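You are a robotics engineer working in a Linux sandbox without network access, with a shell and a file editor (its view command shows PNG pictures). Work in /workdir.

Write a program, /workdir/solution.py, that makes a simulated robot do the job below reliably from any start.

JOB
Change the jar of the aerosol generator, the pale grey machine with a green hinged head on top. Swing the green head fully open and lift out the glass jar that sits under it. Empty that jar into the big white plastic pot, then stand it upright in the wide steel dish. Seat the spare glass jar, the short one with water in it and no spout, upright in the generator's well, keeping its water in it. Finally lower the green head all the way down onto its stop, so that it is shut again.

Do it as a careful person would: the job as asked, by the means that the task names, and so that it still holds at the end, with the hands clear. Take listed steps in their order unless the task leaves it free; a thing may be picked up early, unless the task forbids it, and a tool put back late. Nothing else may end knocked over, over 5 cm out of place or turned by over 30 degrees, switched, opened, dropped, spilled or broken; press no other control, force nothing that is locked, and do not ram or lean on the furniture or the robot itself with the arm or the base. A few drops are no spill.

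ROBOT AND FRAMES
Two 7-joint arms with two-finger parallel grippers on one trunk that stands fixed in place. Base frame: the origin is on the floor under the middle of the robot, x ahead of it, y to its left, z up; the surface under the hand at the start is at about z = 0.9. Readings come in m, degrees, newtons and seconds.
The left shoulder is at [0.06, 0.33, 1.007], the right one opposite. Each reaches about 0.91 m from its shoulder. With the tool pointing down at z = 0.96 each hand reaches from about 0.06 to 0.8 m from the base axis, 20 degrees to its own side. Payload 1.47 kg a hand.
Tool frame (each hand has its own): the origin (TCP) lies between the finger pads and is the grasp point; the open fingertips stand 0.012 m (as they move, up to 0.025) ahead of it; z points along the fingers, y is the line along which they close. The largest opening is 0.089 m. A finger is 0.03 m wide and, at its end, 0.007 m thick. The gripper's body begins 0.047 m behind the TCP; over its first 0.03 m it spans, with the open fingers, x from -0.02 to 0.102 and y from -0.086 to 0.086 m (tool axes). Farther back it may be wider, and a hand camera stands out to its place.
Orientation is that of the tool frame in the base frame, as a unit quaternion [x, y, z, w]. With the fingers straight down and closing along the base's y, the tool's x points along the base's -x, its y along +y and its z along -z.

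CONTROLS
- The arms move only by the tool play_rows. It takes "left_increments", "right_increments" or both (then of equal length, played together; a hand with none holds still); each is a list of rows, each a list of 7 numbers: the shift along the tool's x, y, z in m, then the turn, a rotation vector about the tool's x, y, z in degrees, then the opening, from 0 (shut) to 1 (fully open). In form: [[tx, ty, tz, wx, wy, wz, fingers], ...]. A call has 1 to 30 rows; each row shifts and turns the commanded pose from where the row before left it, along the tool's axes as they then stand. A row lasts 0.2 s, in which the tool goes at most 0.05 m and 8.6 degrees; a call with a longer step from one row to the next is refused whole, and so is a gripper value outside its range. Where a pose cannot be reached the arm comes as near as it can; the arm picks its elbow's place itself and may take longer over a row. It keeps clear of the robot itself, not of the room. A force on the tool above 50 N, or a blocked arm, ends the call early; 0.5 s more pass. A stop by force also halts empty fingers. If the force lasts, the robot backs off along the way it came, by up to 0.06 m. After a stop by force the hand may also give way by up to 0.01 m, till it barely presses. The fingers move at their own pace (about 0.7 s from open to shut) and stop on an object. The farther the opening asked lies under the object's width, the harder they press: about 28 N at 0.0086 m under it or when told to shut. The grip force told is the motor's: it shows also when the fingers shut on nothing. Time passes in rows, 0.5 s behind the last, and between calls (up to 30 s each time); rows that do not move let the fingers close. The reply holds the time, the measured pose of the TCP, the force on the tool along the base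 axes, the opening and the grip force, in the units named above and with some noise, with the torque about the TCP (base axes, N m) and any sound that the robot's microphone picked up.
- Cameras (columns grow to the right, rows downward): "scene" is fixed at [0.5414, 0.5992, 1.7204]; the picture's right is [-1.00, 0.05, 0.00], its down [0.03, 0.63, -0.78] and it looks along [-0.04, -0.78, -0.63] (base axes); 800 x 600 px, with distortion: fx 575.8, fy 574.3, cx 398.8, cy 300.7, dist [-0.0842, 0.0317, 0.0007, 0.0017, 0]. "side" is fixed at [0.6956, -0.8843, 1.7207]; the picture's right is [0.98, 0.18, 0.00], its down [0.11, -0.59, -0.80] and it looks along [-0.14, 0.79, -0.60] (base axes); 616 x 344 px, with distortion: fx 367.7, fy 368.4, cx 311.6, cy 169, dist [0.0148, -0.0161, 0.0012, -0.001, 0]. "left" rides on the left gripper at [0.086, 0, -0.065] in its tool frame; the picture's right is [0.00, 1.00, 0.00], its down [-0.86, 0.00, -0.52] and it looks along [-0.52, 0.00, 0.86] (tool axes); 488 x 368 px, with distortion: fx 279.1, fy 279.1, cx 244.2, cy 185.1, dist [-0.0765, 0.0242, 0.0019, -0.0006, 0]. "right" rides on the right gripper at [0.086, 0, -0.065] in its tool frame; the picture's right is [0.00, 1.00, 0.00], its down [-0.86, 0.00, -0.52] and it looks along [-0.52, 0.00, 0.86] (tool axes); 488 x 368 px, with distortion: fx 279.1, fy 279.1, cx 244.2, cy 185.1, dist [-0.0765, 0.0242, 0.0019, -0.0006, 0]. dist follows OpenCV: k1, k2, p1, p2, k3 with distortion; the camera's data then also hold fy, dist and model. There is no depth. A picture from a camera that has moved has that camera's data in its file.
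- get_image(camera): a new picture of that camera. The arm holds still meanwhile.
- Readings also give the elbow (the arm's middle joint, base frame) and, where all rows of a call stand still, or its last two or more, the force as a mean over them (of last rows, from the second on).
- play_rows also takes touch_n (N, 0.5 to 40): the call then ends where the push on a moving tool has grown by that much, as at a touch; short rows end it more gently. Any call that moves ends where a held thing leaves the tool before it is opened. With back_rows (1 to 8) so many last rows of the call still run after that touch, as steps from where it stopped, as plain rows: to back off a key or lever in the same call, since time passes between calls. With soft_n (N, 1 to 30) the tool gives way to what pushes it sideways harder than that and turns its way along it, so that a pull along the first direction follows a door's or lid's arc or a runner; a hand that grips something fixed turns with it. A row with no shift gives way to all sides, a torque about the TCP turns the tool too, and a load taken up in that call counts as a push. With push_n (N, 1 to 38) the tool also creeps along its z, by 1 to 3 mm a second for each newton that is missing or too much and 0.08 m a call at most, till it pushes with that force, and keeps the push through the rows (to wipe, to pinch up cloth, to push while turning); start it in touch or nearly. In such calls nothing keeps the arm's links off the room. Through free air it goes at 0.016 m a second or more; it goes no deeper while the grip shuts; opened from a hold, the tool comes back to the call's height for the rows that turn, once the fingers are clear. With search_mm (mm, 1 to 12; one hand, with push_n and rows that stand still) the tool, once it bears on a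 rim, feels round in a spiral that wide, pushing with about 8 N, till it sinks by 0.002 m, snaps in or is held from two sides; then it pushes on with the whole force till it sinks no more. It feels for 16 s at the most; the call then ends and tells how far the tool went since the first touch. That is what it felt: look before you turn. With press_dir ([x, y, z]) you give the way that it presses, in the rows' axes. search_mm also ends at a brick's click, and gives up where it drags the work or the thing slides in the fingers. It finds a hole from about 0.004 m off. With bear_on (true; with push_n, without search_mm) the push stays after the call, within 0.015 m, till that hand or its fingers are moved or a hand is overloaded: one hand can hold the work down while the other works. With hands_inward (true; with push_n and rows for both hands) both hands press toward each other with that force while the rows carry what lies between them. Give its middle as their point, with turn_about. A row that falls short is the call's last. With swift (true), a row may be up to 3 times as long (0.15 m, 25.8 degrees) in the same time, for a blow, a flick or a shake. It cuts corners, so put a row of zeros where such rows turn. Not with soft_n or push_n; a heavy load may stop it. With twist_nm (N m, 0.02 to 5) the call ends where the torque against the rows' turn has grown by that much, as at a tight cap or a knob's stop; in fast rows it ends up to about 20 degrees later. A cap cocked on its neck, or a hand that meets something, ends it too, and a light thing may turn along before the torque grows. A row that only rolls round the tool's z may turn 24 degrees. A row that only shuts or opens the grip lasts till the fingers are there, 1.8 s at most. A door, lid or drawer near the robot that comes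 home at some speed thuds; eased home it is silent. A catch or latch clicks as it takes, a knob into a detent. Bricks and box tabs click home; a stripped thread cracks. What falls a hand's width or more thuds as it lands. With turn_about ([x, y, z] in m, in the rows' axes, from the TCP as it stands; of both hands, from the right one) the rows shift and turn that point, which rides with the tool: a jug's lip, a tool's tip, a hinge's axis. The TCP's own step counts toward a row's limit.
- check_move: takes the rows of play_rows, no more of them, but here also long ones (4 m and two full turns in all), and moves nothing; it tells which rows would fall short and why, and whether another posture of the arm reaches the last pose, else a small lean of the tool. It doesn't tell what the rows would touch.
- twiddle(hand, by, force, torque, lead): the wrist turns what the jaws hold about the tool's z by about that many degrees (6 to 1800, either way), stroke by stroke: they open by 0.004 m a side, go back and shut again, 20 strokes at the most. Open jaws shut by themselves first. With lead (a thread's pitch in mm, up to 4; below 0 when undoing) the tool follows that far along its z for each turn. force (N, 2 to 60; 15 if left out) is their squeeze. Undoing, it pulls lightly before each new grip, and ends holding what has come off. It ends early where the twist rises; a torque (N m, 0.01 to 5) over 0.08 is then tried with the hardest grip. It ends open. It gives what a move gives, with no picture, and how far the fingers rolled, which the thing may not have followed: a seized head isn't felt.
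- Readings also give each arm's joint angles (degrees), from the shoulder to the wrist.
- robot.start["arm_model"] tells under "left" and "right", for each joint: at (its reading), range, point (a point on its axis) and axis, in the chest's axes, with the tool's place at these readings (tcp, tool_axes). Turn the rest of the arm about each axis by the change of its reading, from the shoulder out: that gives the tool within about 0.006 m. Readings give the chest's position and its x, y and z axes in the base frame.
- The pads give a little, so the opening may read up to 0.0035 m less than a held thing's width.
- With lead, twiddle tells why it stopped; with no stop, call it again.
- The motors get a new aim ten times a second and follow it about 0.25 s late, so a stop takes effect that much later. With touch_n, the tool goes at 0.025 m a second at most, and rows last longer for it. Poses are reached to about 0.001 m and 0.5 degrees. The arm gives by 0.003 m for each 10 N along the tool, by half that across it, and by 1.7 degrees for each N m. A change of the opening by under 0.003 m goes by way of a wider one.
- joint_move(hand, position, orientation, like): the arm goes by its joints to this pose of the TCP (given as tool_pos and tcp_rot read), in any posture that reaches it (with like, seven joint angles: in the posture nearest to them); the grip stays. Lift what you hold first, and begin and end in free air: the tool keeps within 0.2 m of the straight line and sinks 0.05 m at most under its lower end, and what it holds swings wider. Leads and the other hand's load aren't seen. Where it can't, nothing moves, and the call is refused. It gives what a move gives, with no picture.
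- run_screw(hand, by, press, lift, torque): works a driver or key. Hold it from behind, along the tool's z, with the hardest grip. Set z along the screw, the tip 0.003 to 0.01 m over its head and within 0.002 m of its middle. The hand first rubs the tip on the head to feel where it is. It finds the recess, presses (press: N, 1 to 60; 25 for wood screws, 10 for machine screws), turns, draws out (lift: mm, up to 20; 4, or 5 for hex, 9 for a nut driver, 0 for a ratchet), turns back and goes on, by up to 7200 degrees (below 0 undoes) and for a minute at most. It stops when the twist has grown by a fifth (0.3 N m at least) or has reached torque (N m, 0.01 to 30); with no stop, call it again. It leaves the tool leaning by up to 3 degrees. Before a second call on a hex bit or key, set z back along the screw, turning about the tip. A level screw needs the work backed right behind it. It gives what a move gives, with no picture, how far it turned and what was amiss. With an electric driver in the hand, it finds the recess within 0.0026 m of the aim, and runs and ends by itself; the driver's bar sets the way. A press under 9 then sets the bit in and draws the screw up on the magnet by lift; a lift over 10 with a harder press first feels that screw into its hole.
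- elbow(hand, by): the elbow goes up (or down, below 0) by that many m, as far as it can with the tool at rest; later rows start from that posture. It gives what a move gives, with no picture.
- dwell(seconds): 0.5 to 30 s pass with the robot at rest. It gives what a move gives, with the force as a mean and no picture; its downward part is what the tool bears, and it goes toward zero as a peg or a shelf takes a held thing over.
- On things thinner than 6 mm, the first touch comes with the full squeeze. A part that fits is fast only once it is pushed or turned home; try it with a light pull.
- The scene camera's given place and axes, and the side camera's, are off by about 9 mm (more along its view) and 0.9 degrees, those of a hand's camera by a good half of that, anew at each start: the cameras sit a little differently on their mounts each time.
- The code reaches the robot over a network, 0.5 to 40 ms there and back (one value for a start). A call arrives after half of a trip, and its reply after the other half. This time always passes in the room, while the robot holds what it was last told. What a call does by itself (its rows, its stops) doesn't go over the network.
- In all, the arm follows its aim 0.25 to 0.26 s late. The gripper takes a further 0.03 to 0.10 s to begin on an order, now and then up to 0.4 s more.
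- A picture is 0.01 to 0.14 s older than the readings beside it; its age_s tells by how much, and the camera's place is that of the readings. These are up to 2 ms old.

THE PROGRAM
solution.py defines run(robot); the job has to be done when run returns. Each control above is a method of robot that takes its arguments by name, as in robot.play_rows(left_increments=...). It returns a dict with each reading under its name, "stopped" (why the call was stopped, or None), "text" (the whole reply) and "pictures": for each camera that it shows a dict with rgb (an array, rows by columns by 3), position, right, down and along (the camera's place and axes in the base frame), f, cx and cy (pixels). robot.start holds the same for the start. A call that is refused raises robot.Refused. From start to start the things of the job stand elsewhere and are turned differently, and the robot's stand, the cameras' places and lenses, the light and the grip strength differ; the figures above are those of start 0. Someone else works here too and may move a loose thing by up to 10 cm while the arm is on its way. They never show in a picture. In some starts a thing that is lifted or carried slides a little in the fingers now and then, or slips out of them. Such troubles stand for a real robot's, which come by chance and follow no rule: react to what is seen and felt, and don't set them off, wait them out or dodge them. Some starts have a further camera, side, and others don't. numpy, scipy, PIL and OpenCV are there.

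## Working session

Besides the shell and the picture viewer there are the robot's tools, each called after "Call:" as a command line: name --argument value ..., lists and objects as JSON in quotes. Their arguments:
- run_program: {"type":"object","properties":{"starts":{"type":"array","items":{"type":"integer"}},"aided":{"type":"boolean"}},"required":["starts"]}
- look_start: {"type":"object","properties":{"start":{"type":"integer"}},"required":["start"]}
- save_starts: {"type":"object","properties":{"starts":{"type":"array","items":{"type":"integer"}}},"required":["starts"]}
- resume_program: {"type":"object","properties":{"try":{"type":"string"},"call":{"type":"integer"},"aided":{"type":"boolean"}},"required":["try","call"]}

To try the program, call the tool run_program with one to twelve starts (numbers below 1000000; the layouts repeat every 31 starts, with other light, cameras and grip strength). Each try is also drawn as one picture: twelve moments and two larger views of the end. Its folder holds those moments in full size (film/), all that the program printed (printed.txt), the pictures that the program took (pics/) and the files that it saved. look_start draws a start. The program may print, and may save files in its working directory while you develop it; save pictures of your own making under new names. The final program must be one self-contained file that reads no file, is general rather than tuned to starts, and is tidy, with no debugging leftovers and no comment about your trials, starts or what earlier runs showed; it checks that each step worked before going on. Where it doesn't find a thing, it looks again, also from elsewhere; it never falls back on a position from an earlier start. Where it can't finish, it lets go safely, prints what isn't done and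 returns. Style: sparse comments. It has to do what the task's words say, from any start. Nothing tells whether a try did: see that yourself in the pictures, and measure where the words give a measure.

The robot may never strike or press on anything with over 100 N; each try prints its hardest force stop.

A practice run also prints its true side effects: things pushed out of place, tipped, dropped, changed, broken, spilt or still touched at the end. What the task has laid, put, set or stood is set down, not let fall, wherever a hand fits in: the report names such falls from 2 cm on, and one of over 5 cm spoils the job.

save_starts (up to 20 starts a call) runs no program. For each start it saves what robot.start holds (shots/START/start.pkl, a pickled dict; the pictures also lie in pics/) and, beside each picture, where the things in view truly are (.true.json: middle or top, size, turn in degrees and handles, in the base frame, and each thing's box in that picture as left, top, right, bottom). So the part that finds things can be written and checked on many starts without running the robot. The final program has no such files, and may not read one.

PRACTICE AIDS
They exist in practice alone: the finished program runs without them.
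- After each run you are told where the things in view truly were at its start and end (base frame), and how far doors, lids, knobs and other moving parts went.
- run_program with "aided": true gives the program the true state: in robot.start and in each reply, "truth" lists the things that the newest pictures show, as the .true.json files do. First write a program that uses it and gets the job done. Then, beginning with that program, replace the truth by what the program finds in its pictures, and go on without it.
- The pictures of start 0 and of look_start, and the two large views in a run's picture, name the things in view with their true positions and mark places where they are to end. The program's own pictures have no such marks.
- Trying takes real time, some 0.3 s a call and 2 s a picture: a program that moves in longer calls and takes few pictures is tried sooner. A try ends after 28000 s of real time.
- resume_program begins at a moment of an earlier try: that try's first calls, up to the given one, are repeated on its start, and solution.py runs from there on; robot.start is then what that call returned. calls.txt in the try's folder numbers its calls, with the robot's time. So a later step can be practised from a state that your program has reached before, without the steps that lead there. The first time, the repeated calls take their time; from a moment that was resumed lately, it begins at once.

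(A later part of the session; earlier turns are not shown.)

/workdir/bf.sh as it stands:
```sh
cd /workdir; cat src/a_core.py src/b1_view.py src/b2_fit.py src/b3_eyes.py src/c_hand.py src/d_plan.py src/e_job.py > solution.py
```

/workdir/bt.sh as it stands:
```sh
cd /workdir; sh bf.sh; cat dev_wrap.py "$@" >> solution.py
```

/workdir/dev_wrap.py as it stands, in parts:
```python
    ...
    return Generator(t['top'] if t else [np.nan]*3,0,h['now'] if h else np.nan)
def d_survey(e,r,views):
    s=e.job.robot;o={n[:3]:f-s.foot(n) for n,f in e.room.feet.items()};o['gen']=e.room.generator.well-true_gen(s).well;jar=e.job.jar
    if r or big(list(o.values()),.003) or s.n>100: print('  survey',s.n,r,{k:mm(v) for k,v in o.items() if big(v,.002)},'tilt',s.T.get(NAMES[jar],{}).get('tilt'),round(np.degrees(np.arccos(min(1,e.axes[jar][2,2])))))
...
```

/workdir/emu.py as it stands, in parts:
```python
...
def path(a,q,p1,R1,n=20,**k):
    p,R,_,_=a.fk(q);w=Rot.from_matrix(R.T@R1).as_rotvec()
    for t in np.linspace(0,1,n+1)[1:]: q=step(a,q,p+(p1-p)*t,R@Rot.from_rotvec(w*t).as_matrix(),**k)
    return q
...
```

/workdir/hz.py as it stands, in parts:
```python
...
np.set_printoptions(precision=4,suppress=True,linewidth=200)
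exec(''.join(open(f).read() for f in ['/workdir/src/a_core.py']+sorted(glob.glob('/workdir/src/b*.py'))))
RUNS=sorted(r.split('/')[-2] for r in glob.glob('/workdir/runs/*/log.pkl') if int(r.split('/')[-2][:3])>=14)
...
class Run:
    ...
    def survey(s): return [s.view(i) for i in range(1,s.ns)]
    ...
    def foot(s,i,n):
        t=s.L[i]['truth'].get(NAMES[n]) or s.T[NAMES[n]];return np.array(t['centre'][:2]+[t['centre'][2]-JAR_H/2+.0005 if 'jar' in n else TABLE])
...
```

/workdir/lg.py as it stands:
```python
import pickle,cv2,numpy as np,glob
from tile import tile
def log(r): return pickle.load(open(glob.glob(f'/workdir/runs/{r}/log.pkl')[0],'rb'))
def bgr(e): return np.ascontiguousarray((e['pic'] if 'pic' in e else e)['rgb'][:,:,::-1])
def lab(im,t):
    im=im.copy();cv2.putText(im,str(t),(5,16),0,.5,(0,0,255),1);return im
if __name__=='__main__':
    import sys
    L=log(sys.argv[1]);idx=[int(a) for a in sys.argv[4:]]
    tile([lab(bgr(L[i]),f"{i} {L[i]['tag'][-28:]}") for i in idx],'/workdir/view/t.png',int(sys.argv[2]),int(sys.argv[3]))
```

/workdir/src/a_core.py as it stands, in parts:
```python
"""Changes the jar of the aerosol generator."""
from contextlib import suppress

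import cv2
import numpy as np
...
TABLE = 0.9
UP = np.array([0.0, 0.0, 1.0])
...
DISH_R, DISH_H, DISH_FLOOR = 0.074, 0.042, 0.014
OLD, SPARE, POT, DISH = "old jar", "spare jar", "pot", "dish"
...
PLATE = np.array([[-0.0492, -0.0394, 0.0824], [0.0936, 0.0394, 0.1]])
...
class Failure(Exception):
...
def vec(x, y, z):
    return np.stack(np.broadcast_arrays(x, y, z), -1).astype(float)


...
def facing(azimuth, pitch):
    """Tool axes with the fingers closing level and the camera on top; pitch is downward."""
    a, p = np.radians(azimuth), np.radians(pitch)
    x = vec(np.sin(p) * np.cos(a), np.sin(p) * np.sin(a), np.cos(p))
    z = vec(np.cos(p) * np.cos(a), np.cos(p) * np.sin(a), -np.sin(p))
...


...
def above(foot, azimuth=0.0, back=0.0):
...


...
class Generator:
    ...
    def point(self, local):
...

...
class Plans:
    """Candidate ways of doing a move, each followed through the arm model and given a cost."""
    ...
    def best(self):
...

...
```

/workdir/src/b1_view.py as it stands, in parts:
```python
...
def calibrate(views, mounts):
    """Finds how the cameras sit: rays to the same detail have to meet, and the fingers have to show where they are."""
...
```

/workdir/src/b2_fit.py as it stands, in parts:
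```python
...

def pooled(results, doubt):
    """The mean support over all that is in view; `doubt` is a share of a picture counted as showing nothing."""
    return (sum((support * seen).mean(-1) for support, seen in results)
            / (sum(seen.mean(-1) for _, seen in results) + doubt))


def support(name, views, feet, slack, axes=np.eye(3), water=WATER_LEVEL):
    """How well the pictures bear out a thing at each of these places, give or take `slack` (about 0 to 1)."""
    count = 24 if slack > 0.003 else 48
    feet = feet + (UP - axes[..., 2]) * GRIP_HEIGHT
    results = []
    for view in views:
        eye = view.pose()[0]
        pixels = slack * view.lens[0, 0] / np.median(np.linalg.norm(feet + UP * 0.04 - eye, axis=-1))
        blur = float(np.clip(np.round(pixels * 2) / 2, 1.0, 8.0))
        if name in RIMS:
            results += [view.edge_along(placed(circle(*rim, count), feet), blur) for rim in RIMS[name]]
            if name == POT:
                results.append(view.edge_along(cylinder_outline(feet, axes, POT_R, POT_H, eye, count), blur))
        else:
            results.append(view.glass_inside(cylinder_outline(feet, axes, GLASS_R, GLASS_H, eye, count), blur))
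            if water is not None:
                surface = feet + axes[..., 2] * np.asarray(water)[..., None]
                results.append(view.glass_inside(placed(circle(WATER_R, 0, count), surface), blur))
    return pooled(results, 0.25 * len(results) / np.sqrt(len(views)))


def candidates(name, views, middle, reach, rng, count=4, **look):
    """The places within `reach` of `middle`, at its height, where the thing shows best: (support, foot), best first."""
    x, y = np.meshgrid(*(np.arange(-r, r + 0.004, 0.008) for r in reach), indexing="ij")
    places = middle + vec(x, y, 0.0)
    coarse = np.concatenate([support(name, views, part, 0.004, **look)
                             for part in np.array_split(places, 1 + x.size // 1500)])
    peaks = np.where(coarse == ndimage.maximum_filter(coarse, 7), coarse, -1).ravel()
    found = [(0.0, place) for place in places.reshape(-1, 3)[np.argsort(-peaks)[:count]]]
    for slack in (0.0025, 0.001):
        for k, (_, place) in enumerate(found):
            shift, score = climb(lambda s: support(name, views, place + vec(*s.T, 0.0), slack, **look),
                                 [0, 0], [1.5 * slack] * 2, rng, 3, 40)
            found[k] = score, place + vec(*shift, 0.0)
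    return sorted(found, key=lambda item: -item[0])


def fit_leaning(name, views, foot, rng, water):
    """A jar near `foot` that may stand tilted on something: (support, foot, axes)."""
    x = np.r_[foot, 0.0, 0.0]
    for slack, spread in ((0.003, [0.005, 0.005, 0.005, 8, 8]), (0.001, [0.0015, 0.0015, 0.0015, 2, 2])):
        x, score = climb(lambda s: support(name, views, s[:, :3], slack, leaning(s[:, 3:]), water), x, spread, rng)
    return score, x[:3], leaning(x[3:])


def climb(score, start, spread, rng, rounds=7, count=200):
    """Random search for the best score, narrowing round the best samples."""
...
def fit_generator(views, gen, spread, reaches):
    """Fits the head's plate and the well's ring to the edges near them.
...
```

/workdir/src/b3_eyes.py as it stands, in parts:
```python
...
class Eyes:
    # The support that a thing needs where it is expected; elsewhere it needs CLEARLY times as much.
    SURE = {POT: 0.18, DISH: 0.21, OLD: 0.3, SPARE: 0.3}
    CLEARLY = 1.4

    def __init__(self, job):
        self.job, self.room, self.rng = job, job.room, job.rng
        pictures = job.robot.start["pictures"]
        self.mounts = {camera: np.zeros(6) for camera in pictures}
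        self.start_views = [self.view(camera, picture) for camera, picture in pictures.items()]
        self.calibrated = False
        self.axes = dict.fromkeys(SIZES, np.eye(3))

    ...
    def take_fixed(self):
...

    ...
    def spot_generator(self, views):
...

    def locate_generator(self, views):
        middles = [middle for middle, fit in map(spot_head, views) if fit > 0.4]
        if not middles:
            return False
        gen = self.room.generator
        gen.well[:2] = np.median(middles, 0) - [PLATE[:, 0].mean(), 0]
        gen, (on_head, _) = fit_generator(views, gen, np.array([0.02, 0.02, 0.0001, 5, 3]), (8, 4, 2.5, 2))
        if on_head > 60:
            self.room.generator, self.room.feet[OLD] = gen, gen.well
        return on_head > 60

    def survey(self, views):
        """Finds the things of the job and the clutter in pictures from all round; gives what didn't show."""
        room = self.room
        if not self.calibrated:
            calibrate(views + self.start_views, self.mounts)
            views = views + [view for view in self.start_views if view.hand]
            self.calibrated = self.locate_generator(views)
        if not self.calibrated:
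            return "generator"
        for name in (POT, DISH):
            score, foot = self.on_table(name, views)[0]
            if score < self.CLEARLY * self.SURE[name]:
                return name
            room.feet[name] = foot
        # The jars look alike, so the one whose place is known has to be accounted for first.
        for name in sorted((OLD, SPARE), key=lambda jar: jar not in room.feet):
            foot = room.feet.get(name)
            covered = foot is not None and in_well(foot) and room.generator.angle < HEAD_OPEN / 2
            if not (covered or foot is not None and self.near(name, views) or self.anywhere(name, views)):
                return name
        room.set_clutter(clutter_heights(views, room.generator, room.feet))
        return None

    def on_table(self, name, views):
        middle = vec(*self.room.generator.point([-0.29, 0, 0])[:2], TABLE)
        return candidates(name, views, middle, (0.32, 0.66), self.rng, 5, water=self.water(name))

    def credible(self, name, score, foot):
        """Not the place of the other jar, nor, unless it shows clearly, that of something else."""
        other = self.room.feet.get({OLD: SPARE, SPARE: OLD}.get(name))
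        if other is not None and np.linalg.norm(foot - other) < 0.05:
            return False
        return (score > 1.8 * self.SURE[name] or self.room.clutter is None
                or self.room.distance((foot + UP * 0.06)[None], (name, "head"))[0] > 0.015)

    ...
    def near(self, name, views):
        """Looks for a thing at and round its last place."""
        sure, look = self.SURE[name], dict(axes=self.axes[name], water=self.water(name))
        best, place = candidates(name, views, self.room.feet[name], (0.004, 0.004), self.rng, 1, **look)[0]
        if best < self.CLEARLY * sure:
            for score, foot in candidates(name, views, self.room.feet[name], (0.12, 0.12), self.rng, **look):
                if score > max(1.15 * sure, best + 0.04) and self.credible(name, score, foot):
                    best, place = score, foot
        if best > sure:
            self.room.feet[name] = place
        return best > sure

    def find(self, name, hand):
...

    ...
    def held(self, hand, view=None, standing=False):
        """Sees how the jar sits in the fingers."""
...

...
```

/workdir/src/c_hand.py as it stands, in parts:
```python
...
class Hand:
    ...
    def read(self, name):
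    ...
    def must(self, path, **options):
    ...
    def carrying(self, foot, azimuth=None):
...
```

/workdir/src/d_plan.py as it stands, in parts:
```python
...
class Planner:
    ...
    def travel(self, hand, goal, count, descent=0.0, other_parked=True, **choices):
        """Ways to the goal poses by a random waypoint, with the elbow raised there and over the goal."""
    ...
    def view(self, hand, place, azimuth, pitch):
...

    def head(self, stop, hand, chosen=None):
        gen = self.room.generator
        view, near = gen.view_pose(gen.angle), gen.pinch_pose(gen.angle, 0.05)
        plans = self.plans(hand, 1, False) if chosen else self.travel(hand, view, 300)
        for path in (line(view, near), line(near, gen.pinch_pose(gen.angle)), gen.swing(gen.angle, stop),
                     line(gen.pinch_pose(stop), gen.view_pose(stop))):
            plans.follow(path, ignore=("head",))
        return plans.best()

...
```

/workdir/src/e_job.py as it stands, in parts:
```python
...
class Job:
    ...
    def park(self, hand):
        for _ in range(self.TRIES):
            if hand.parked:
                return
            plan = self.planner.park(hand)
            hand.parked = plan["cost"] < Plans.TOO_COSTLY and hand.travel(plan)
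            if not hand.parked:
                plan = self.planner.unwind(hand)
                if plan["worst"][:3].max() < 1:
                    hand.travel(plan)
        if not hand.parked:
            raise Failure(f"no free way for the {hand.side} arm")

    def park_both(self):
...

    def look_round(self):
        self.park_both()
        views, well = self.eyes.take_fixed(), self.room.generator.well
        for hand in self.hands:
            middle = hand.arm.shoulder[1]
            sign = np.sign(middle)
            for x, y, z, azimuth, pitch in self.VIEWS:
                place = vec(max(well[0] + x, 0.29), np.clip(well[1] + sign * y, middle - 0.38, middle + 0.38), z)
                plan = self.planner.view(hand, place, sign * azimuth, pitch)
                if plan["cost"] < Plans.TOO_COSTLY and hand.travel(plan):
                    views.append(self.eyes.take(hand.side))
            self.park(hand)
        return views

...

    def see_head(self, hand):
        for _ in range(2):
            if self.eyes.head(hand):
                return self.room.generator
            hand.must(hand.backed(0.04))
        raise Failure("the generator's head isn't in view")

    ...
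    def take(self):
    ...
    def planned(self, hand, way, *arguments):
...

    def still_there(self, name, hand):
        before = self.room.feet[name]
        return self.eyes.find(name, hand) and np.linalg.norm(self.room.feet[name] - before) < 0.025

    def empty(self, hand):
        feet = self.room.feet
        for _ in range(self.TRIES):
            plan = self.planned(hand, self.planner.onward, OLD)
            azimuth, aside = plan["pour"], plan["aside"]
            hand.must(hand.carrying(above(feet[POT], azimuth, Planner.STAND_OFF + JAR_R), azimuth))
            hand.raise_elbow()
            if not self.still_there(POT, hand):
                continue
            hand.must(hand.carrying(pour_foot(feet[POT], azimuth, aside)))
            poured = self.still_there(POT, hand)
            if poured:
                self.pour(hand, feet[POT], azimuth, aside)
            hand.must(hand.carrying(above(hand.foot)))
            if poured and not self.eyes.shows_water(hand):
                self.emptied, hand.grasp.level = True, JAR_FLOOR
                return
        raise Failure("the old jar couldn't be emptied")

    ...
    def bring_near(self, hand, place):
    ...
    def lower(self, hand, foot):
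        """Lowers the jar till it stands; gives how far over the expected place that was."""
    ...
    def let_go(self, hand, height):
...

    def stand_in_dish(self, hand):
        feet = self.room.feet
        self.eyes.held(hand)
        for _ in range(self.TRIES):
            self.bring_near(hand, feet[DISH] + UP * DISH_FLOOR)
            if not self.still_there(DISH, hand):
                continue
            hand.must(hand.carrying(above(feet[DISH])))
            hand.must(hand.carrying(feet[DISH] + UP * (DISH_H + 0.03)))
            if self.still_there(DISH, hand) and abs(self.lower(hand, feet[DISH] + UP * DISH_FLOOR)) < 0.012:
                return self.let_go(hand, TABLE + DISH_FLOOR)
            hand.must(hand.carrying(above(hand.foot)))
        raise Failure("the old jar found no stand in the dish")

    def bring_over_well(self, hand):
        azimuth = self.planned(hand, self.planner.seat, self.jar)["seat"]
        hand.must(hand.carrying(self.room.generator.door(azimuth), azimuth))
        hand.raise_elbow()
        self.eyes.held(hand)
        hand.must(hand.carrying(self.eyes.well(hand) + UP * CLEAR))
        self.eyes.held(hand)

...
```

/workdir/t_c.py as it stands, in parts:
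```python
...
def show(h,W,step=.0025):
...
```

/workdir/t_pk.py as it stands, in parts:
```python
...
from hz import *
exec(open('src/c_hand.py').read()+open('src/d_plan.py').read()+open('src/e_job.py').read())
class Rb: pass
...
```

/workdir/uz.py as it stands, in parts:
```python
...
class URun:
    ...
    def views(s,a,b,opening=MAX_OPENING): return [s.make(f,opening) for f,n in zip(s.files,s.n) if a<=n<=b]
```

View /workdir/view/t.png

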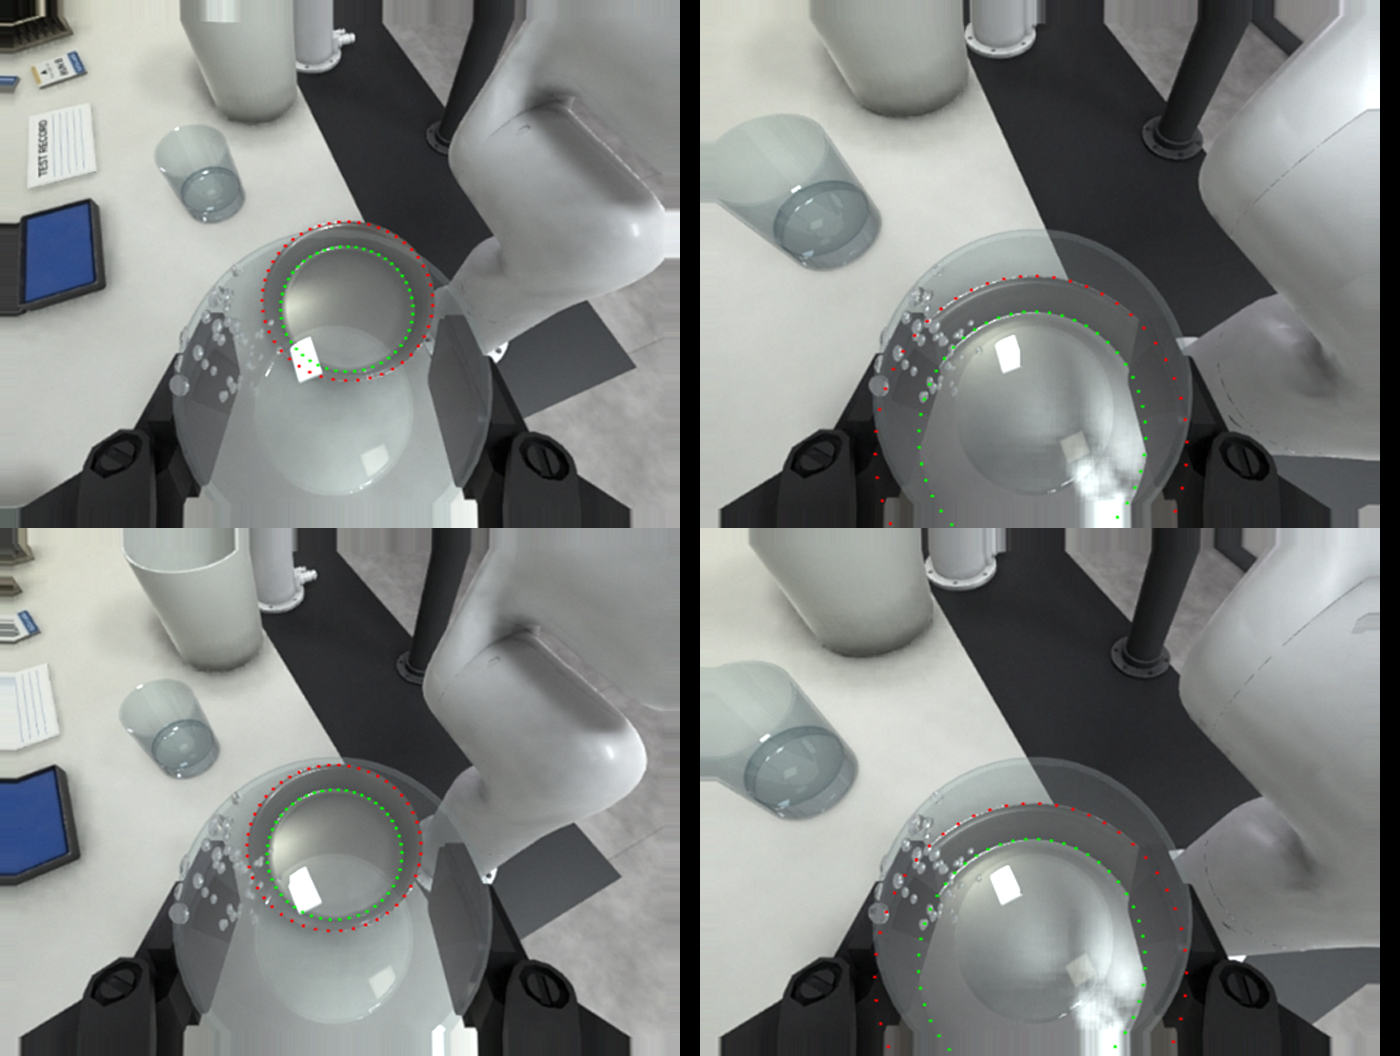

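```bash
cd /workdir; cat > t_sm.py <<'E'
"""survey margins: true score / best false, with and without start views and side camera"""
from hz import *
rng=np.random.default_rng(0);S={}
for r in sys.argv[1:] or [r for r in RUNS if int(r[:3])>=22 and os.path.exists(f'runs/{r}/mounts.pkl')]:
    R=Run(r);V=R.survey();V=[v for v in V if v.camera!='side'];out=[]
    for n in (POT,DISH,SPARE):
        f=R.foot(1,n);c=candidates(n,V,vec(R.W[0]-.29,R.W[1],.9),(.32,.66),rng,5)
        t=[s for s,q in c if np.linalg.norm(q-f)<.01];others=[R.foot(1,m) for m in (POT,DISH) if m!=n]
        fl=[(s,q) for s,q in c if np.linalg.norm(q-f)>.01 and min(np.linalg.norm(q-o) for o in others)>.05]
        fo=[s for s,q in c if min(np.linalg.norm(q-o) for o in others)<=.05]
        out.append('%s %.2f/%.2f/%.2f x%.2f'%(n[:3],max(t+[0]),fl[0][0] if fl else 0,max(fo+[0]),f[0]))
    print(r,' | '.join(out),flush=True)
E
time python t_sm.py
```

```text
022_start12 pot 0.39/0.13/0.22 x0.34 | dis 0.45/0.18/0.24 x0.35 | spa 0.68/0.28/0.00 x0.58
022_start18 pot 0.42/0.13/0.19 x0.38 | dis 0.49/0.17/0.25 x0.38 | spa 0.55/0.26/0.00 x0.30
022_start2 pot 0.38/0.13/0.17 x0.36 | dis 0.48/0.18/0.22 x0.41 | spa 0.70/0.28/0.00 x0.54
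022_start4 pot 0.40/0.12/0.18 x0.28 | dis 0.46/0.18/0.23 x0.27 | spa 0.69/0.28/0.00 x0.55
022_start8 pot 0.41/0.13/0.19 x0.23 | dis 0.43/0.18/0.23 x0.25 | spa 0.64/0.23/0.00 x0.54
022_start9 pot 0.41/0.13/0.20 x0.40 | dis 0.46/0.18/0.23 x0.32 | spa 0.65/0.27/0.00 x0.46
023_start19 pot 0.42/0.13/0.21 x0.29 | dis 0.38/0.19/0.28 x0.25 | spa 0.68/0.29/0.00 x0.30
023_start20 pot 0.37/0.12/0.20 x0.24 | dis 0.45/0.19/0.22 x0.27 | spa 0.60/0.27/0.00 x0.27
023_start21 pot 0.34/0.14/0.21 x0.26 | dis 0.41/0.19/0.22 x0.24 | spa 0.55/0.29/0.00 x0.21
023_start23 pot 0.33/0.13/0.18 x0.24 | dis 0.49/0.17/0.23 x0.35 | spa 0.00/0.37/0.00 x0.20
023_start24 pot 0.43/0.14/0.21 x0.32 | dis 0.43/0.18/0.27 x0.25 | spa 0.66/0.28/0.00 x0.28
023_start25 pot 0.45/0.13/0.23 x0.35 | dis 0.47/0.17/0.22 x0.30 | spa 0.63/0.27/0.00 x0.54
023_start6 pot 0.46/0.12/0.20 x0.31 | dis 0.51/0.19/0.24 x0.29 | spa 0.64/0.24/0.00 x0.30
023_start8 pot 0.41/0.13/0.19 x0.23 | dis 0.44/0.18/0.23 x0.25 | spa 0.65/0.28/0.00 x0.54
025_start101 pot 0.41/0.14/0.17 x0.23 | dis 0.46/0.29/0.25 x0.25 | spa 0.67/0.28/0.00 x0.54
025_start102 pot 0.43/0.13/0.22 x0.40 | dis 0.47/0.19/0.23 x0.32 | spa 0.66/0.27/0.00 x0.46
025_start103 pot 0.46/0.14/0.20 x0.42 | dis 0.47/0.18/0.26 x0.36 | spa 0.67/0.29/0.00 x0.51
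025_start104 pot 0.45/0.14/0.21 x0.43 | dis 0.48/0.18/0.21 x0.34 | spa 0.64/0.28/0.00 x0.41
025_start26 pot 0.44/0.14/0.20 x0.35 | dis 0.48/0.19/0.30 x0.38 | spa 0.52/0.28/0.00 x0.26
025_start28 pot 0.41/0.13/0.18 x0.33 | dis 0.47/0.18/0.27 x0.34 | spa 0.64/0.29/0.00 x0.42
025_start30 pot 0.41/0.14/0.21 x0.28 | dis 0.48/0.20/0.24 x0.30 | spa 0.68/0.28/0.00 x0.39
025_start54 pot 0.34/0.14/0.19 x0.24 | dis 0.48/0.20/0.22 x0.35 | spa 0.54/0.30/0.00 x0.20
026_start105 pot 0.35/0.13/0.21 x0.34 | dis 0.42/0.17/0.22 x0.35 | spa 0.69/0.27/0.00 x0.58
026_start106 pot 0.32/0.12/0.22 x0.23 | dis 0.36/0.18/0.22 x0.23 | spa 0.66/0.29/0.00 x0.32
026_start107 pot 0.35/0.13/0.19 x0.24 | dis 0.49/0.17/0.24 x0.33 | spa 0.56/0.28/0.00 x0.24
026_start115 pot 0.43/0.13/0.20 x0.33 | dis 0.46/0.30/0.27 x0.32 | spa 0.63/0.28/0.00 x0.25
027_start119 pot 0.42/0.14/0.18 x0.35 | dis 0.48/0.19/0.30 x0.38 | spa 0.55/0.28/0.00 x0.26
027_start121 pot 0.36/0.13/0.15 x0.33 | dis 0.46/0.18/0.22 x0.34 | spa 0.60/0.28/0.00 x0.42
027_start123 pot 0.38/0.13/0.19 x0.28 | dis 0.48/0.19/0.23 x0.30 | spa 0.67/0.27/0.00 x0.39
027_start134 pot 0.48/0.13/0.20 x0.42 | dis 0.46/0.19/0.26 x0.36 | spa 0.67/0.27/0.00 x0.51
027_start135 pot 0.45/0.13/0.22 x0.43 | dis 0.48/0.18/0.22 x0.34 | spa 0.66/0.27/0.00 x0.41
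029_start124 pot 0.44/0.13/0.25 x0.40 | dis 0.46/0.20/0.25 x0.34 | spa 0.68/0.28/0.00 x0.45
029_start125 pot 0.40/0.12/0.19 x0.36 | dis 0.44/0.18/0.27 x0.29 | spa 0.67/0.28/0.00 x0.45
029_start126 pot 0.38/0.13/0.18 x0.36 | dis 0.53/0.18/0.21 x0.41 | spa 0.69/0.26/0.00 x0.54
029_start128 pot 0.43/0.14/0.19 x0.28 | dis 0.48/0.20/0.26 x0.27 | spa 0.69/0.28/0.00 x0.55
029_start129 pot 0.48/0.13/0.17 x0.42 | dis 0.49/0.17/0.23 x0.38 | spa 0.68/0.27/0.00 x0.56
029_start130 pot 0.45/0.12/0.18 x0.31 | dis 0.47/0.18/0.22 x0.29 | spa 0.62/0.28/0.00 x0.30
029_start131 pot 0.40/0.13/0.19 x0.33 | dis 0.46/0.18/0.24 x0.29 | spa 0.59/0.26/0.00 x0.29
029_start132 pot 0.39/0.13/0.20 x0.23 | dis 0.00/0.33/0.22 x0.25 | spa 0.68/0.28/0.00 x0.54
real	2m39.458s
user	4m50.438s
sys	0m0.931s
```

```bash
cd /workdir; cp -r src src_bak_ctx6
python - <<'E'
import re
s=open('src/b2_fit.py').read()
old=s[s.index('def pooled('):s.index('def support(')]
new='''def pooled(results, doubt):
    """The mean support over all that is in view; `doubt` is a share of a picture counted as showing nothing."""
    seen = sum(seen.mean(-1) for _, seen in results)
    return sum((support * seen).mean(-1) for support, seen in results) / (seen + doubt * np.sqrt(np.maximum(seen, 1)))


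'''
s=s.replace(old,new)
s=s.replace("return pooled(results, 0.25 * len(results) / np.sqrt(len(views)))","return pooled(results, 0.25 * np.sqrt(len(results) / len(views)))")
old=s[s.index('def candidates('):s.index('def fit_leaning(')]
new='''def candidates(name, views, middle, reach, rng, count=4, **look):
    """The places within `reach` of `middle`, at its height, where the thing shows best: (support, foot), best first."""
    def grid(centre, half, step):
        places = centre + vec(*np.meshgrid(*(np.arange(-r, r + step / 2, step) for r in half), indexing="ij"), 0.0)
        return places.reshape(-1, 3), np.concatenate([support(name, views, part, step / 2, **look) for part in
                                                      np.array_split(places, 1 + places.size // 4500)])

    places, coarse = grid(middle, reach, 0.008)
    peaks = np.where(coarse == ndimage.maximum_filter(coarse, 7), coarse, -1).ravel()
    found = []
    for peak in places[np.argsort(-peaks)[:count]]:
        near, fine = grid(peak, np.minimum(reach, 0.024), 0.004)
        place = near[fine.argmax()]
        for slack in (0.002, 0.001):
            shift, score = climb(lambda s: support(name, views, place + vec(*s.T, 0.0), slack, **look),
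                                 [0, 0], [1.5 * slack] * 2, rng, 3, 40)
            place = place + vec(*shift, 0.0)
        found.append((score, place))
    return sorted(found, key=lambda item: -item[0])


'''
s=s.replace(old,new)
open('src/b2_fit.py','w').write(s)
E
(OMP_NUM_THREADS=1 OPENBLAS_NUM_THREADS=1 python t_sm.py > /tmp/sm.txt &  OMP_NUM_THREADS=1 OPENBLAS_NUM_THREADS=1 python t_m.py $(ls runs | grep -E '^02[2-9]' | grep -v 028| grep -v 024) > /tmp/m.txt; wait); python - <<'E'
import re,numpy as np
A=np.array([[float(x) for x in re.findall(r'(?<![x\d])0\.\d\d',l)] for l in open('/tmp/sm.txt') if 'start23' not in l])
print('min',A.min(0));print('med',np.median(A,0));print('max',A.max(0))
E
cat /tmp/m.txt; python t_1005.py | grep -v '^    '
```

```text
min [0.36 0.12 0.15 0.4  0.17 0.22 0.61 0.24 0.  ]
med [0.45  0.14  0.21  0.48  0.18  0.25  0.685 0.28  0.   ]
max [0.5  0.22 0.25 0.54 0.31 0.32 0.7  0.42 0.  ]
('dish', '', False) 40 true min 0.35 med 0.41 | false max 0.23 | stale max 0.25 | margin min 0.13 | err max 3.2
('dish', '', True) 40 true min 0.29 med 0.35 | false max 0.27 | stale max 0.23 | margin min 0.08 | err max 5.1
('old jar', 'dish', False) 39 true min 0.34 med 0.58 | false max 0.33 | stale max 0.36 | margin min 0.02 | err max 3.9
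('old jar', 'well', False) 43 true min 0.38 med 0.49 | false max 0.30 | stale max 0.15 | margin min 0.11 | err max 4.1
('old jar', 'well', True) 44 true min 0.41 med 0.50 | false max 0.30 | stale max 0.16 | margin min 0.17 | err max 3.6
('pot', '', False) 40 true min 0.27 med 0.34 | false max 0.15 | stale max 0.15 | margin min 0.14 | err max 2.6
('pot', '', True) 40 true min 0.23 med 0.29 | false max 0.16 | stale max 0.19 | margin min 0.13 | err max 3.7
('spare jar', '', False) 45 true min 0.55 med 0.61 | false max 0.35 | stale max 0.18 | margin min 0.28 | err max 2.5
('spare jar', '', True) 42 true min 0.54 med 0.61 | false max 0.30 | stale max 0.18 | margin min 0.32 | err max 3.4
('spare jar', 'well', False) 38 true min 0.41 med 0.48 | false max 0.27 | stale max 0.19 | margin min 0.21 | err max 3.4
{'scene': array([ 0.0015,  0.0076,  0.0038, -0.01  ,  0.0142, -0.012 ]), 'side': array([-0.0093,  0.0084,  0.0021,  0.0051,  0.0098,  0.0012]), 'left': array([ 0.0014,  0.0037, -0.0025,  0.0026,  0.005 , -0.0085]), 'right': array([-0.0012, -0.0038,  0.0084, -0.0009,  0.0004,  0.0019])}
s1+start [(np.float64(0.34), [0.224, 0.3, 0.9]), (np.float64(0.18), [0.231, -0.029, 0.9]), (np.float64(0.15), [0.5, 0.135, 0.9]), (np.float64(0.15), [0.638, 0.639, 0.9]), (np.float64(0.12), [0.662, 0.048, 0.9])]
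  at true [(np.float64(0.3439425555362894), array([0.2243, 0.3002, 0.9   ]))]
s2 [(np.float64(0.29), [0.224, 0.3, 0.9]), (np.float64(0.21), [0.226, -0.024, 0.9]), (np.float64(0.15), [0.641, 0.642, 0.9]), (np.float64(0.15), [0.502, 0.138, 0.9]), (np.float64(0.12), [0.664, 0.047, 0.9])]
  at true [(np.float64(0.28805205471861783), array([0.2238, 0.2996, 0.9   ]))]
s3 [(np.float64(0.27), [0.224, 0.3, 0.9]), (np.float64(0.17), [0.231, -0.03, 0.9]), (np.float64(0.16), [0.501, 0.136, 0.9]), (np.float64(0.15), [0.641, 0.639, 0.9]), (np.float64(0.12), [0.666, 0.055, 0.9])]
  at true [(np.float64(0.27319571953995), array([0.2235, 0.2999, 0.9   ]))]
```

```bash
cd /workdir; awk '{print}' /tmp/sm.txt | python -c "
import sys,re
for l in sys.stdin:
    v=[float(x) for x in re.findall(r'(?<![x\d])0\.\d\d',l)]
    if v[1]>.17 or v[4]>.21 or v[7]>.31: print(l.strip())
" | tee /tmp/odd.txt; cat > t_sm2.py <<'E'
from hz import *
rng=np.random.default_rng(0)
for r in sys.argv[1:]:
    R=Run(r);V=R.survey();V=[v for v in V if v.camera!='side']
    for n in (POT,DISH,SPARE):
        f=R.foot(1,n);c=candidates(n,V,vec(R.W[0]-.29,R.W[1],.9),(.32,.66),rng,5)
        print(r,n[:3],[(round(float(s),2),((q-f)[:2]*1e3).round().astype(int).tolist(),((q-R.W)[:2]).round(2).tolist()) for s,q in c[:3]])
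E
python t_sm2.py $(cut -d' ' -f1 /tmp/odd.txt | head -6)
```

```text
022_start9 pot 0.43/0.18/0.21 x0.40 | dis 0.48/0.18/0.25 x0.32 | spa 0.68/0.28/0.00 x0.46
023_start20 pot 0.41/0.14/0.21 x0.24 | dis 0.47/0.19/0.24 x0.27 | spa 0.65/0.39/0.00 x0.27
023_start21 pot 0.38/0.20/0.22 x0.26 | dis 0.43/0.19/0.24 x0.24 | spa 0.64/0.34/0.00 x0.21
023_start23 pot 0.37/0.14/0.18 x0.24 | dis 0.51/0.18/0.26 x0.35 | spa 0.00/0.44/0.00 x0.20
023_start6 pot 0.49/0.16/0.21 x0.31 | dis 0.53/0.19/0.26 x0.29 | spa 0.69/0.37/0.00 x0.30
025_start101 pot 0.45/0.18/0.19 x0.23 | dis 0.49/0.31/0.28 x0.25 | spa 0.68/0.28/0.00 x0.54
025_start30 pot 0.45/0.18/0.22 x0.28 | dis 0.51/0.20/0.26 x0.30 | spa 0.70/0.30/0.00 x0.39
026_start107 pot 0.40/0.19/0.19 x0.24 | dis 0.50/0.18/0.27 x0.33 | spa 0.66/0.29/0.00 x0.24
026_start115 pot 0.45/0.22/0.21 x0.33 | dis 0.48/0.31/0.29 x0.32 | spa 0.68/0.28/0.00 x0.25
029_start128 pot 0.46/0.22/0.21 x0.28 | dis 0.50/0.20/0.29 x0.27 | spa 0.69/0.28/0.00 x0.55
029_start130 pot 0.47/0.18/0.19 x0.31 | dis 0.48/0.18/0.23 x0.29 | spa 0.67/0.42/0.00 x0.30
022_start9 pot [(0.43, [-1, 0], [-0.35, -0.35]), (0.21, [-72, 372], [-0.42, 0.02]), (0.18, [-97, -328], [-0.45, -0.68])]
022_start9 dis [(0.48, [-1, 0], [-0.43, 0.02]), (0.25, [75, -360], [-0.36, -0.34]), (0.18, [226, 8], [-0.21, 0.03])]
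022_start9 spa [(0.68, [-2, 1], [-0.29, 0.4]), (0.28, [68, -375], [-0.22, 0.03]), (0.23, [217, -124], [-0.07, 0.28])]
023_start20 pot [(0.41, [-1, -1], [-0.47, -0.44]), (0.21, [36, 420], [-0.43, -0.02]), (0.14, [-133, 251], [-0.6, -0.19])]
023_start20 dis [(0.47, [0, 0], [-0.43, -0.01]), (0.24, [-41, -423], [-0.47, -0.44]), (0.19, [231, 39], [-0.2, 0.03])]
023_start20 spa [(0.65, [-1, -1], [-0.44, 0.31]), (0.39, [-133, -95], [-0.57, 0.21]), (0.29, [215, 199], [-0.22, 0.51])]
023_start21 pot [(0.38, [0, 0], [-0.44, -0.21]), (0.22, [-16, 215], [-0.46, 0.01]), (0.2, [48, -470], [-0.39, -0.68])]
023_start21 dis [(0.43, [-1, 1], [-0.46, 0.0]), (0.24, [21, -202], [-0.44, -0.2]), (0.19, [262, 22], [-0.2, 0.03])]
023_start21 spa [(0.64, [0, 0], [-0.49, 0.2]), (0.34, [-132, -622], [-0.62, -0.42]), (0.31, [255, -172], [-0.24, 0.03])]
023_start23 pot [(0.37, [-1, 0], [-0.46, -0.25]), (0.18, [106, 175], [-0.35, -0.08]), (0.14, [388, 787], [-0.07, 0.53])]
023_start23 dis [(0.51, [0, 0], [-0.36, -0.08]), (0.26, [-106, -161], [-0.46, -0.25]), (0.18, [155, 111], [-0.2, 0.03])]
023_start23 spa [(0.44, [5, 13], [-0.5, 0.2]), (0.31, [265, -157], [-0.24, 0.03]), (0.26, [448, 88], [-0.05, 0.28])]
023_start6 pot [(0.49, [0, 0], [-0.39, -0.35]), (0.21, [-5, 264], [-0.4, -0.09]), (0.2, [-28, 310], [-0.42, -0.04])]
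023_start6 dis [(0.53, [1, 0], [-0.41, -0.04]), (0.26, [20, -298], [-0.39, -0.34]), (0.19, [212, 70], [-0.2, 0.03])]
023_start6 spa [(0.69, [0, 1], [-0.4, 0.26]), (0.37, [-195, 138], [-0.6, 0.4]), (0.3, [-202, 363], [-0.6, 0.63])]
025_start101 pot [(0.45, [-1, -1], [-0.47, -0.41]), (0.19, [35, 480], [-0.44, 0.07]), (0.18, [47, -257], [-0.43, -0.66])]
025_start101 dis [(0.49, [-1, -1], [-0.45, 0.1]), (0.31, [16, -35], [-0.44, 0.07]), (0.28, [-20, -502], [-0.47, -0.4])]
025_start101 spa [(0.68, [2, -1], [-0.17, 0.16]), (0.28, [-51, -132], [-0.22, 0.02]), (0.26, [-68, -451], [-0.24, -0.29])]
```

```bash
cd /workdir; python - <<'E'
s=open('src/b3_eyes.py').read()
s=s.replace('''    # The support that a thing needs where it is expected; elsewhere it needs CLEARLY times as much.
    SURE = {POT: 0.18, DISH: 0.21, OLD: 0.3, SPARE: 0.3}
    CLEARLY = 1.4
''','''    # The support that a thing needs where it is expected, and how many times as much it needs elsewhere.
    SURE = {POT: 0.18, DISH: 0.21, OLD: 0.3, SPARE: 0.3}
    FAIRLY, CLEARLY = 1.15, 1.4
    LOOKALIKE = {OLD: SPARE, SPARE: OLD, POT: DISH, DISH: POT}
''')
old=s[s.index('    def locate_generator('):s.index('        # The jars look alike')]
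new='''    def get_bearings(self, views):
        """Finds how the cameras sit and where exactly the generator stands."""
        calibrate(views, self.mounts)
        middles = [middle for middle, fit in map(spot_head, views) if fit > 0.4]
        if middles:
            gen = self.room.generator
            gen.well[:2] = np.median(middles, 0) - [PLATE[:, 0].mean(), 0]
            gen, (on_head, _) = fit_generator(views, gen, np.array([0.02, 0.02, 0.0001, 5, 3]), (8, 4, 2.5, 2))
            if on_head > 60:
                self.room.generator, self.room.feet[OLD], self.calibrated = gen, gen.well, True

    def survey(self, views, seen_closely):
        """Finds the things of the job and the clutter in pictures from all round; gives what didn't show."""
        room = self.room
        # The pot and the dish partly fit each other's rims, so they are picked as a pair.
        pair = max(product(self.on_table(POT, views), self.on_table(DISH, views)),
                   key=lambda two: two[0][0] + two[1][0] - (np.linalg.norm(two[0][1] - two[1][1]) < 0.1))
        for name, (score, foot) in zip((POT, DISH), pair):
            if score < self.SURE[name] * (self.FAIRLY if name in seen_closely else self.CLEARLY):
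                return name
            room.feet[name] = foot
'''
s=s.replace(old,new)
s=s.replace('''point([-0.29, 0, 0])[:2], TABLE)
        return candidates(name, views, middle, (0.32, 0.66)''','''point([-0.25, 0, 0])[:2], TABLE)
        return candidates(name, views, middle, (0.28, 0.66)''')
s=s.replace('''        """Not the place of the other jar, nor, unless it shows clearly, that of something else."""
        other = self.room.feet.get({OLD: SPARE, SPARE: OLD}.get(name))
''','''        """Not the place of its lookalike, nor, unless it shows clearly, that of something else."""
        other = self.room.feet.get(self.LOOKALIKE[name])
''')
s=s.replace("max(1.15 * sure, best + 0.04)","max(self.FAIRLY * sure, best + 0.04)")
open('src/b3_eyes.py','w').write(s)

s=open('src/a_core.py').read()
s=s.replace("from contextlib import suppress\n","from contextlib import suppress\nfrom itertools import product\n")
open('src/a_core.py','w').write(s)

s=open('src/d_plan.py').read()
s=s.replace('''    def head(self, stop, hand, chosen=None):''','''    def view_of(self, hand, foot):
        count = 600
        rot = facing(self.rng.uniform(-180, 180, count), self.rng.uniform(45, 85, count))
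        return self.travel(hand, (foot + UP * 0.03 - rot[..., 2] * 0.33, rot), count, other_parked=False).best()

    def head(self, stop, hand, chosen=None):''')
open('src/d_plan.py','w').write(s)

s=open('src/e_job.py').read()
old=s[s.index('    def look_round('):s.index('    def see_head(')]
new='''    def look_from(self, hand, plan):
        return [self.eyes.take(hand.side)] if plan["cost"] < Plans.TOO_COSTLY and hand.travel(plan) else []

    def look_round(self):
        self.park_both()
        views, well = self.eyes.take_fixed(), self.room.generator.well
        for hand in self.hands:
            middle = hand.arm.shoulder[1]
            sign = np.sign(middle)
            for x, y, z, azimuth, pitch in self.VIEWS:
                place = vec(max(well[0] + x, 0.29), np.clip(well[1] + sign * y, middle - 0.38, middle + 0.38), z)
                views += self.look_from(hand, self.planner.view(hand, place, sign * azimuth, pitch))
            self.park(hand)
        return views

    def look_closer(self, feet):
        views = []
        for hand in self.hands:
            for foot in feet:
                views += self.look_from(hand, self.planner.view_of(hand, foot))
            self.park(hand)
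        return views

    def survey(self):
        eyes = self.eyes
        if not (self.room.generator or eyes.spot_generator(eyes.start_views)):
            self.park_both()
            if not eyes.spot_generator([eyes.take(camera) for camera in eyes.mounts]):
                raise Failure("the generator isn't in view")
        views, seen_closely = self.look_round(), []
        if not eyes.calibrated:
            eyes.get_bearings(views + eyes.start_views)
            views += [view for view in eyes.start_views if view.hand]
        if not eyes.calibrated:
            raise Failure("the generator doesn't show clearly")
        while missing := eyes.survey(views, seen_closely):
            if missing in seen_closely:
                raise Failure(f"the {missing} isn't standing anywhere in view")
            seen_closely.append(missing)
            views += self.look_closer([foot for _, foot in eyes.on_table(missing, views)[:2]])

'''
s=s.replace(old,new)
s=s.replace('''    def still_there(self, name, hand):
        before = self.room.feet[name]
        return self.eyes.find(name, hand) and np.linalg.norm(self.room.feet[name] - before) < 0.025
''','''    def still_there(self, name, hand, just_seen=False):
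        """With `just_seen`, a thing that the held jar now hides counts as there unless it shows elsewhere."""
        before = self.room.feet[name]
        return (self.eyes.find(name, hand) or just_seen) and np.linalg.norm(self.room.feet[name] - before) < 0.025
''')
s=s.replace('''        for _ in range(self.TRIES):
            plan = self.planned(hand, self.planner.onward, OLD)''','''        for attempt in range(self.TRIES):
            plan = self.planned(hand, self.planner.onward, OLD)''')
s=s.replace("poured = self.still_there(POT, hand)","poured = self.still_there(POT, hand, attempt > 0)")
s=s.replace('''        for _ in range(self.TRIES):
            self.bring_near(hand, feet[DISH] + UP * DISH_FLOOR)''','''        for attempt in range(self.TRIES):
            self.bring_near(hand, feet[DISH] + UP * DISH_FLOOR)''')
s=s.replace('''            if self.still_there(DISH, hand) and abs(self.lower(hand, feet[DISH] + UP * DISH_FLOOR)) < 0.012:
''','''            if self.still_there(DISH, hand, attempt > 0) and abs(self.lower(hand, feet[DISH] + UP * DISH_FLOOR)) < 0.01:
''')
open('src/e_job.py','w').write(s)
E
sed -n 1,12p dev_fail.py; cat dev_moved.py | head -30; cat lint.py
```

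```text
# fakes one Failure per try, at a place chosen by the start's layout
_st={}
def _once(cls,name,key,after=False,when=lambda *a:True):
    o=getattr(cls,name)
    def w(j,*a,**k):
        mode=int(round(j.robot.start['left_tool_pos'][0]*1e4+j.robot.start['right_tool_pos'][0]*1e4))%5
        mode=MODES.get(tuple(np.round(j.robot.foot(POT)[:2],2).tolist()),mode)
        go=mode==key and not _st and when(j,*a)
        if go and not after: _st[1]=1;print('FAKE before',name,j.robot.n);raise Failure('fake')
        r=o(j,*a,**k)
        if go: _st[1]=1;print('FAKE after',name,j.robot.n);raise Failure('fake')

_gb=Job.survey
def gb(j):
    first=j.room.clutter is None;_gb(j)
    if not first: return
    rng=np.random.default_rng(int(j.room.feet[POT][0]*1e4))
    for n in (POT,DISH,SPARE):
        for _ in range(200):
            f=j.room.feet[n]+heading(rng.uniform(0,360))*.09
            if j.room.distance((f+UP*.08)[None],(n,))[0]>SIZES[n][0]*.9 and f[0]>j.room.generator.well[0]-.51: j.room.feet[n]=f;print('faked',n,f-j.robot.foot(n));break
Job.survey=gb
import ast,re,collections
s=open('/workdir/solution.py').read();t=ast.parse(s)
words=collections.Counter(re.findall(r'[A-Za-z_]\w*',s))
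for n in ast.walk(t):
    if isinstance(n,(ast.FunctionDef,ast.ClassDef)) and words[n.name]<2 and words[n.name.lstrip('_')]<2: print('unused def',n.name)
    if isinstance(n,ast.Name) and isinstance(n.ctx,ast.Store) and words[n.id]<2: print('unused name',n.id,n.lineno)
    if isinstance(n,ast.Attribute) and isinstance(n.ctx,ast.Store) and words[n.attr]<2: print('unused attr',n.attr)
    if isinstance(n,ast.FunctionDef):
        loads={m.id for m in ast.walk(n) if isinstance(m,ast.Name) and isinstance(m.ctx,ast.Load)}
        for m in ast.walk(n):
            if isinstance(m,ast.Name) and isinstance(m.ctx,ast.Store) and m.id not in loads and m.id!='_': print('unused local',m.id,m.lineno)
        for a in n.args.args:
            if a.arg not in loads and a.arg not in('self','cls'): print('unused arg',n.name,a.arg)
for i,l in enumerate(s.split('\n'),1):
    if len(l)>120: print('long',i,len(l),l.strip()[:70])
print(len(s.split('\n')),'lines')
```

```bash
cd /workdir; python - <<'E'
s=open('src/b3_eyes.py').read()
old=s[s.index('    def get_bearings('):s.index('    def survey(')]
new='''    def locate_generator(self, views):
        middles = [middle for middle, fit in map(spot_head, views) if fit > 0.4]
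        if not middles:
            return False
        gen = self.room.generator
        gen.well[:2] = np.median(middles, 0) - [PLATE[:, 0].mean(), 0]
        gen, (on_head, _) = fit_generator(views, gen, np.array([0.02, 0.02, 0.0001, 5, 3]), (8, 4, 2.5, 2))
        if on_head > 60:
            self.room.generator, self.room.feet[OLD], self.calibrated = gen, gen.well, True
        return on_head > 60

'''
s=s.replace(old,new)
open('src/b3_eyes.py','w').write(s)
s=open('src/e_job.py').read()
s=s.replace('''            eyes.get_bearings(views + eyes.start_views)
            views += [view for view in eyes.start_views if view.hand]
        if not eyes.calibrated:
            raise Failure("the generator doesn't show clearly")
''','''            calibrate(views + eyes.start_views, eyes.mounts)
            views += [view for view in eyes.start_views if view.hand]
            if not eyes.locate_generator(views):
                raise Failure("the generator doesn't show clearly")
''')
old=s[s.index('    def stand_in_dish('):s.index('    def bring_over_well(')]
new='''    def stand_in_dish(self, hand):
        feet = self.room.feet
        self.eyes.held(hand)
        for attempt in range(self.TRIES):
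            self.bring_near(hand, feet[DISH] + UP * DISH_FLOOR)
            if not self.still_there(DISH, hand):
                continue
            hand.must(hand.carrying(above(feet[DISH])))
            hand.must(hand.carrying(feet[DISH] + UP * (DISH_H + 0.03)))
            over_dish = self.still_there(DISH, hand, attempt > 0)
            if over_dish and abs(self.lower(hand, feet[DISH] + UP * DISH_FLOOR)) < 0.012:
                return self.let_go(hand, TABLE + DISH_FLOOR)
            hand.must(hand.carrying(above(hand.foot)))
        raise Failure("the old jar found no stand in the dish")

'''
s=s.replace(old,new)
open('src/e_job.py','w').write(s)
s=open('dev_wrap.py').read()
s=s.replace("def d_survey(e,r,views):","def d_survey(e,r,views,*a):")
open('dev_wrap.py','w').write(s)
E
cat > dev_closer.py <<'E'

_sv=Eyes.survey
def sv(e,views,seen):
    r=_sv(e,views,seen)
    if not r and not seen and e.job.robot.n<70:
        n=(DISH,POT,SPARE)[int(abs(e.job.robot.foot(POT)[1])*1e3)%3];e.room.clutter=None;print('FAKE missing',n);return n
    if seen: print('  closer',len(views),e.job.robot.n,[round(s,2) for s,f in e.on_table(seen[0],views)])
    return r
Eyes.survey=sv
E
sh bf.sh; python lint.py; sh bt.sh dev_closer.py
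```

```text
unused def __getitem__
unused def _glare
1743 lines
```

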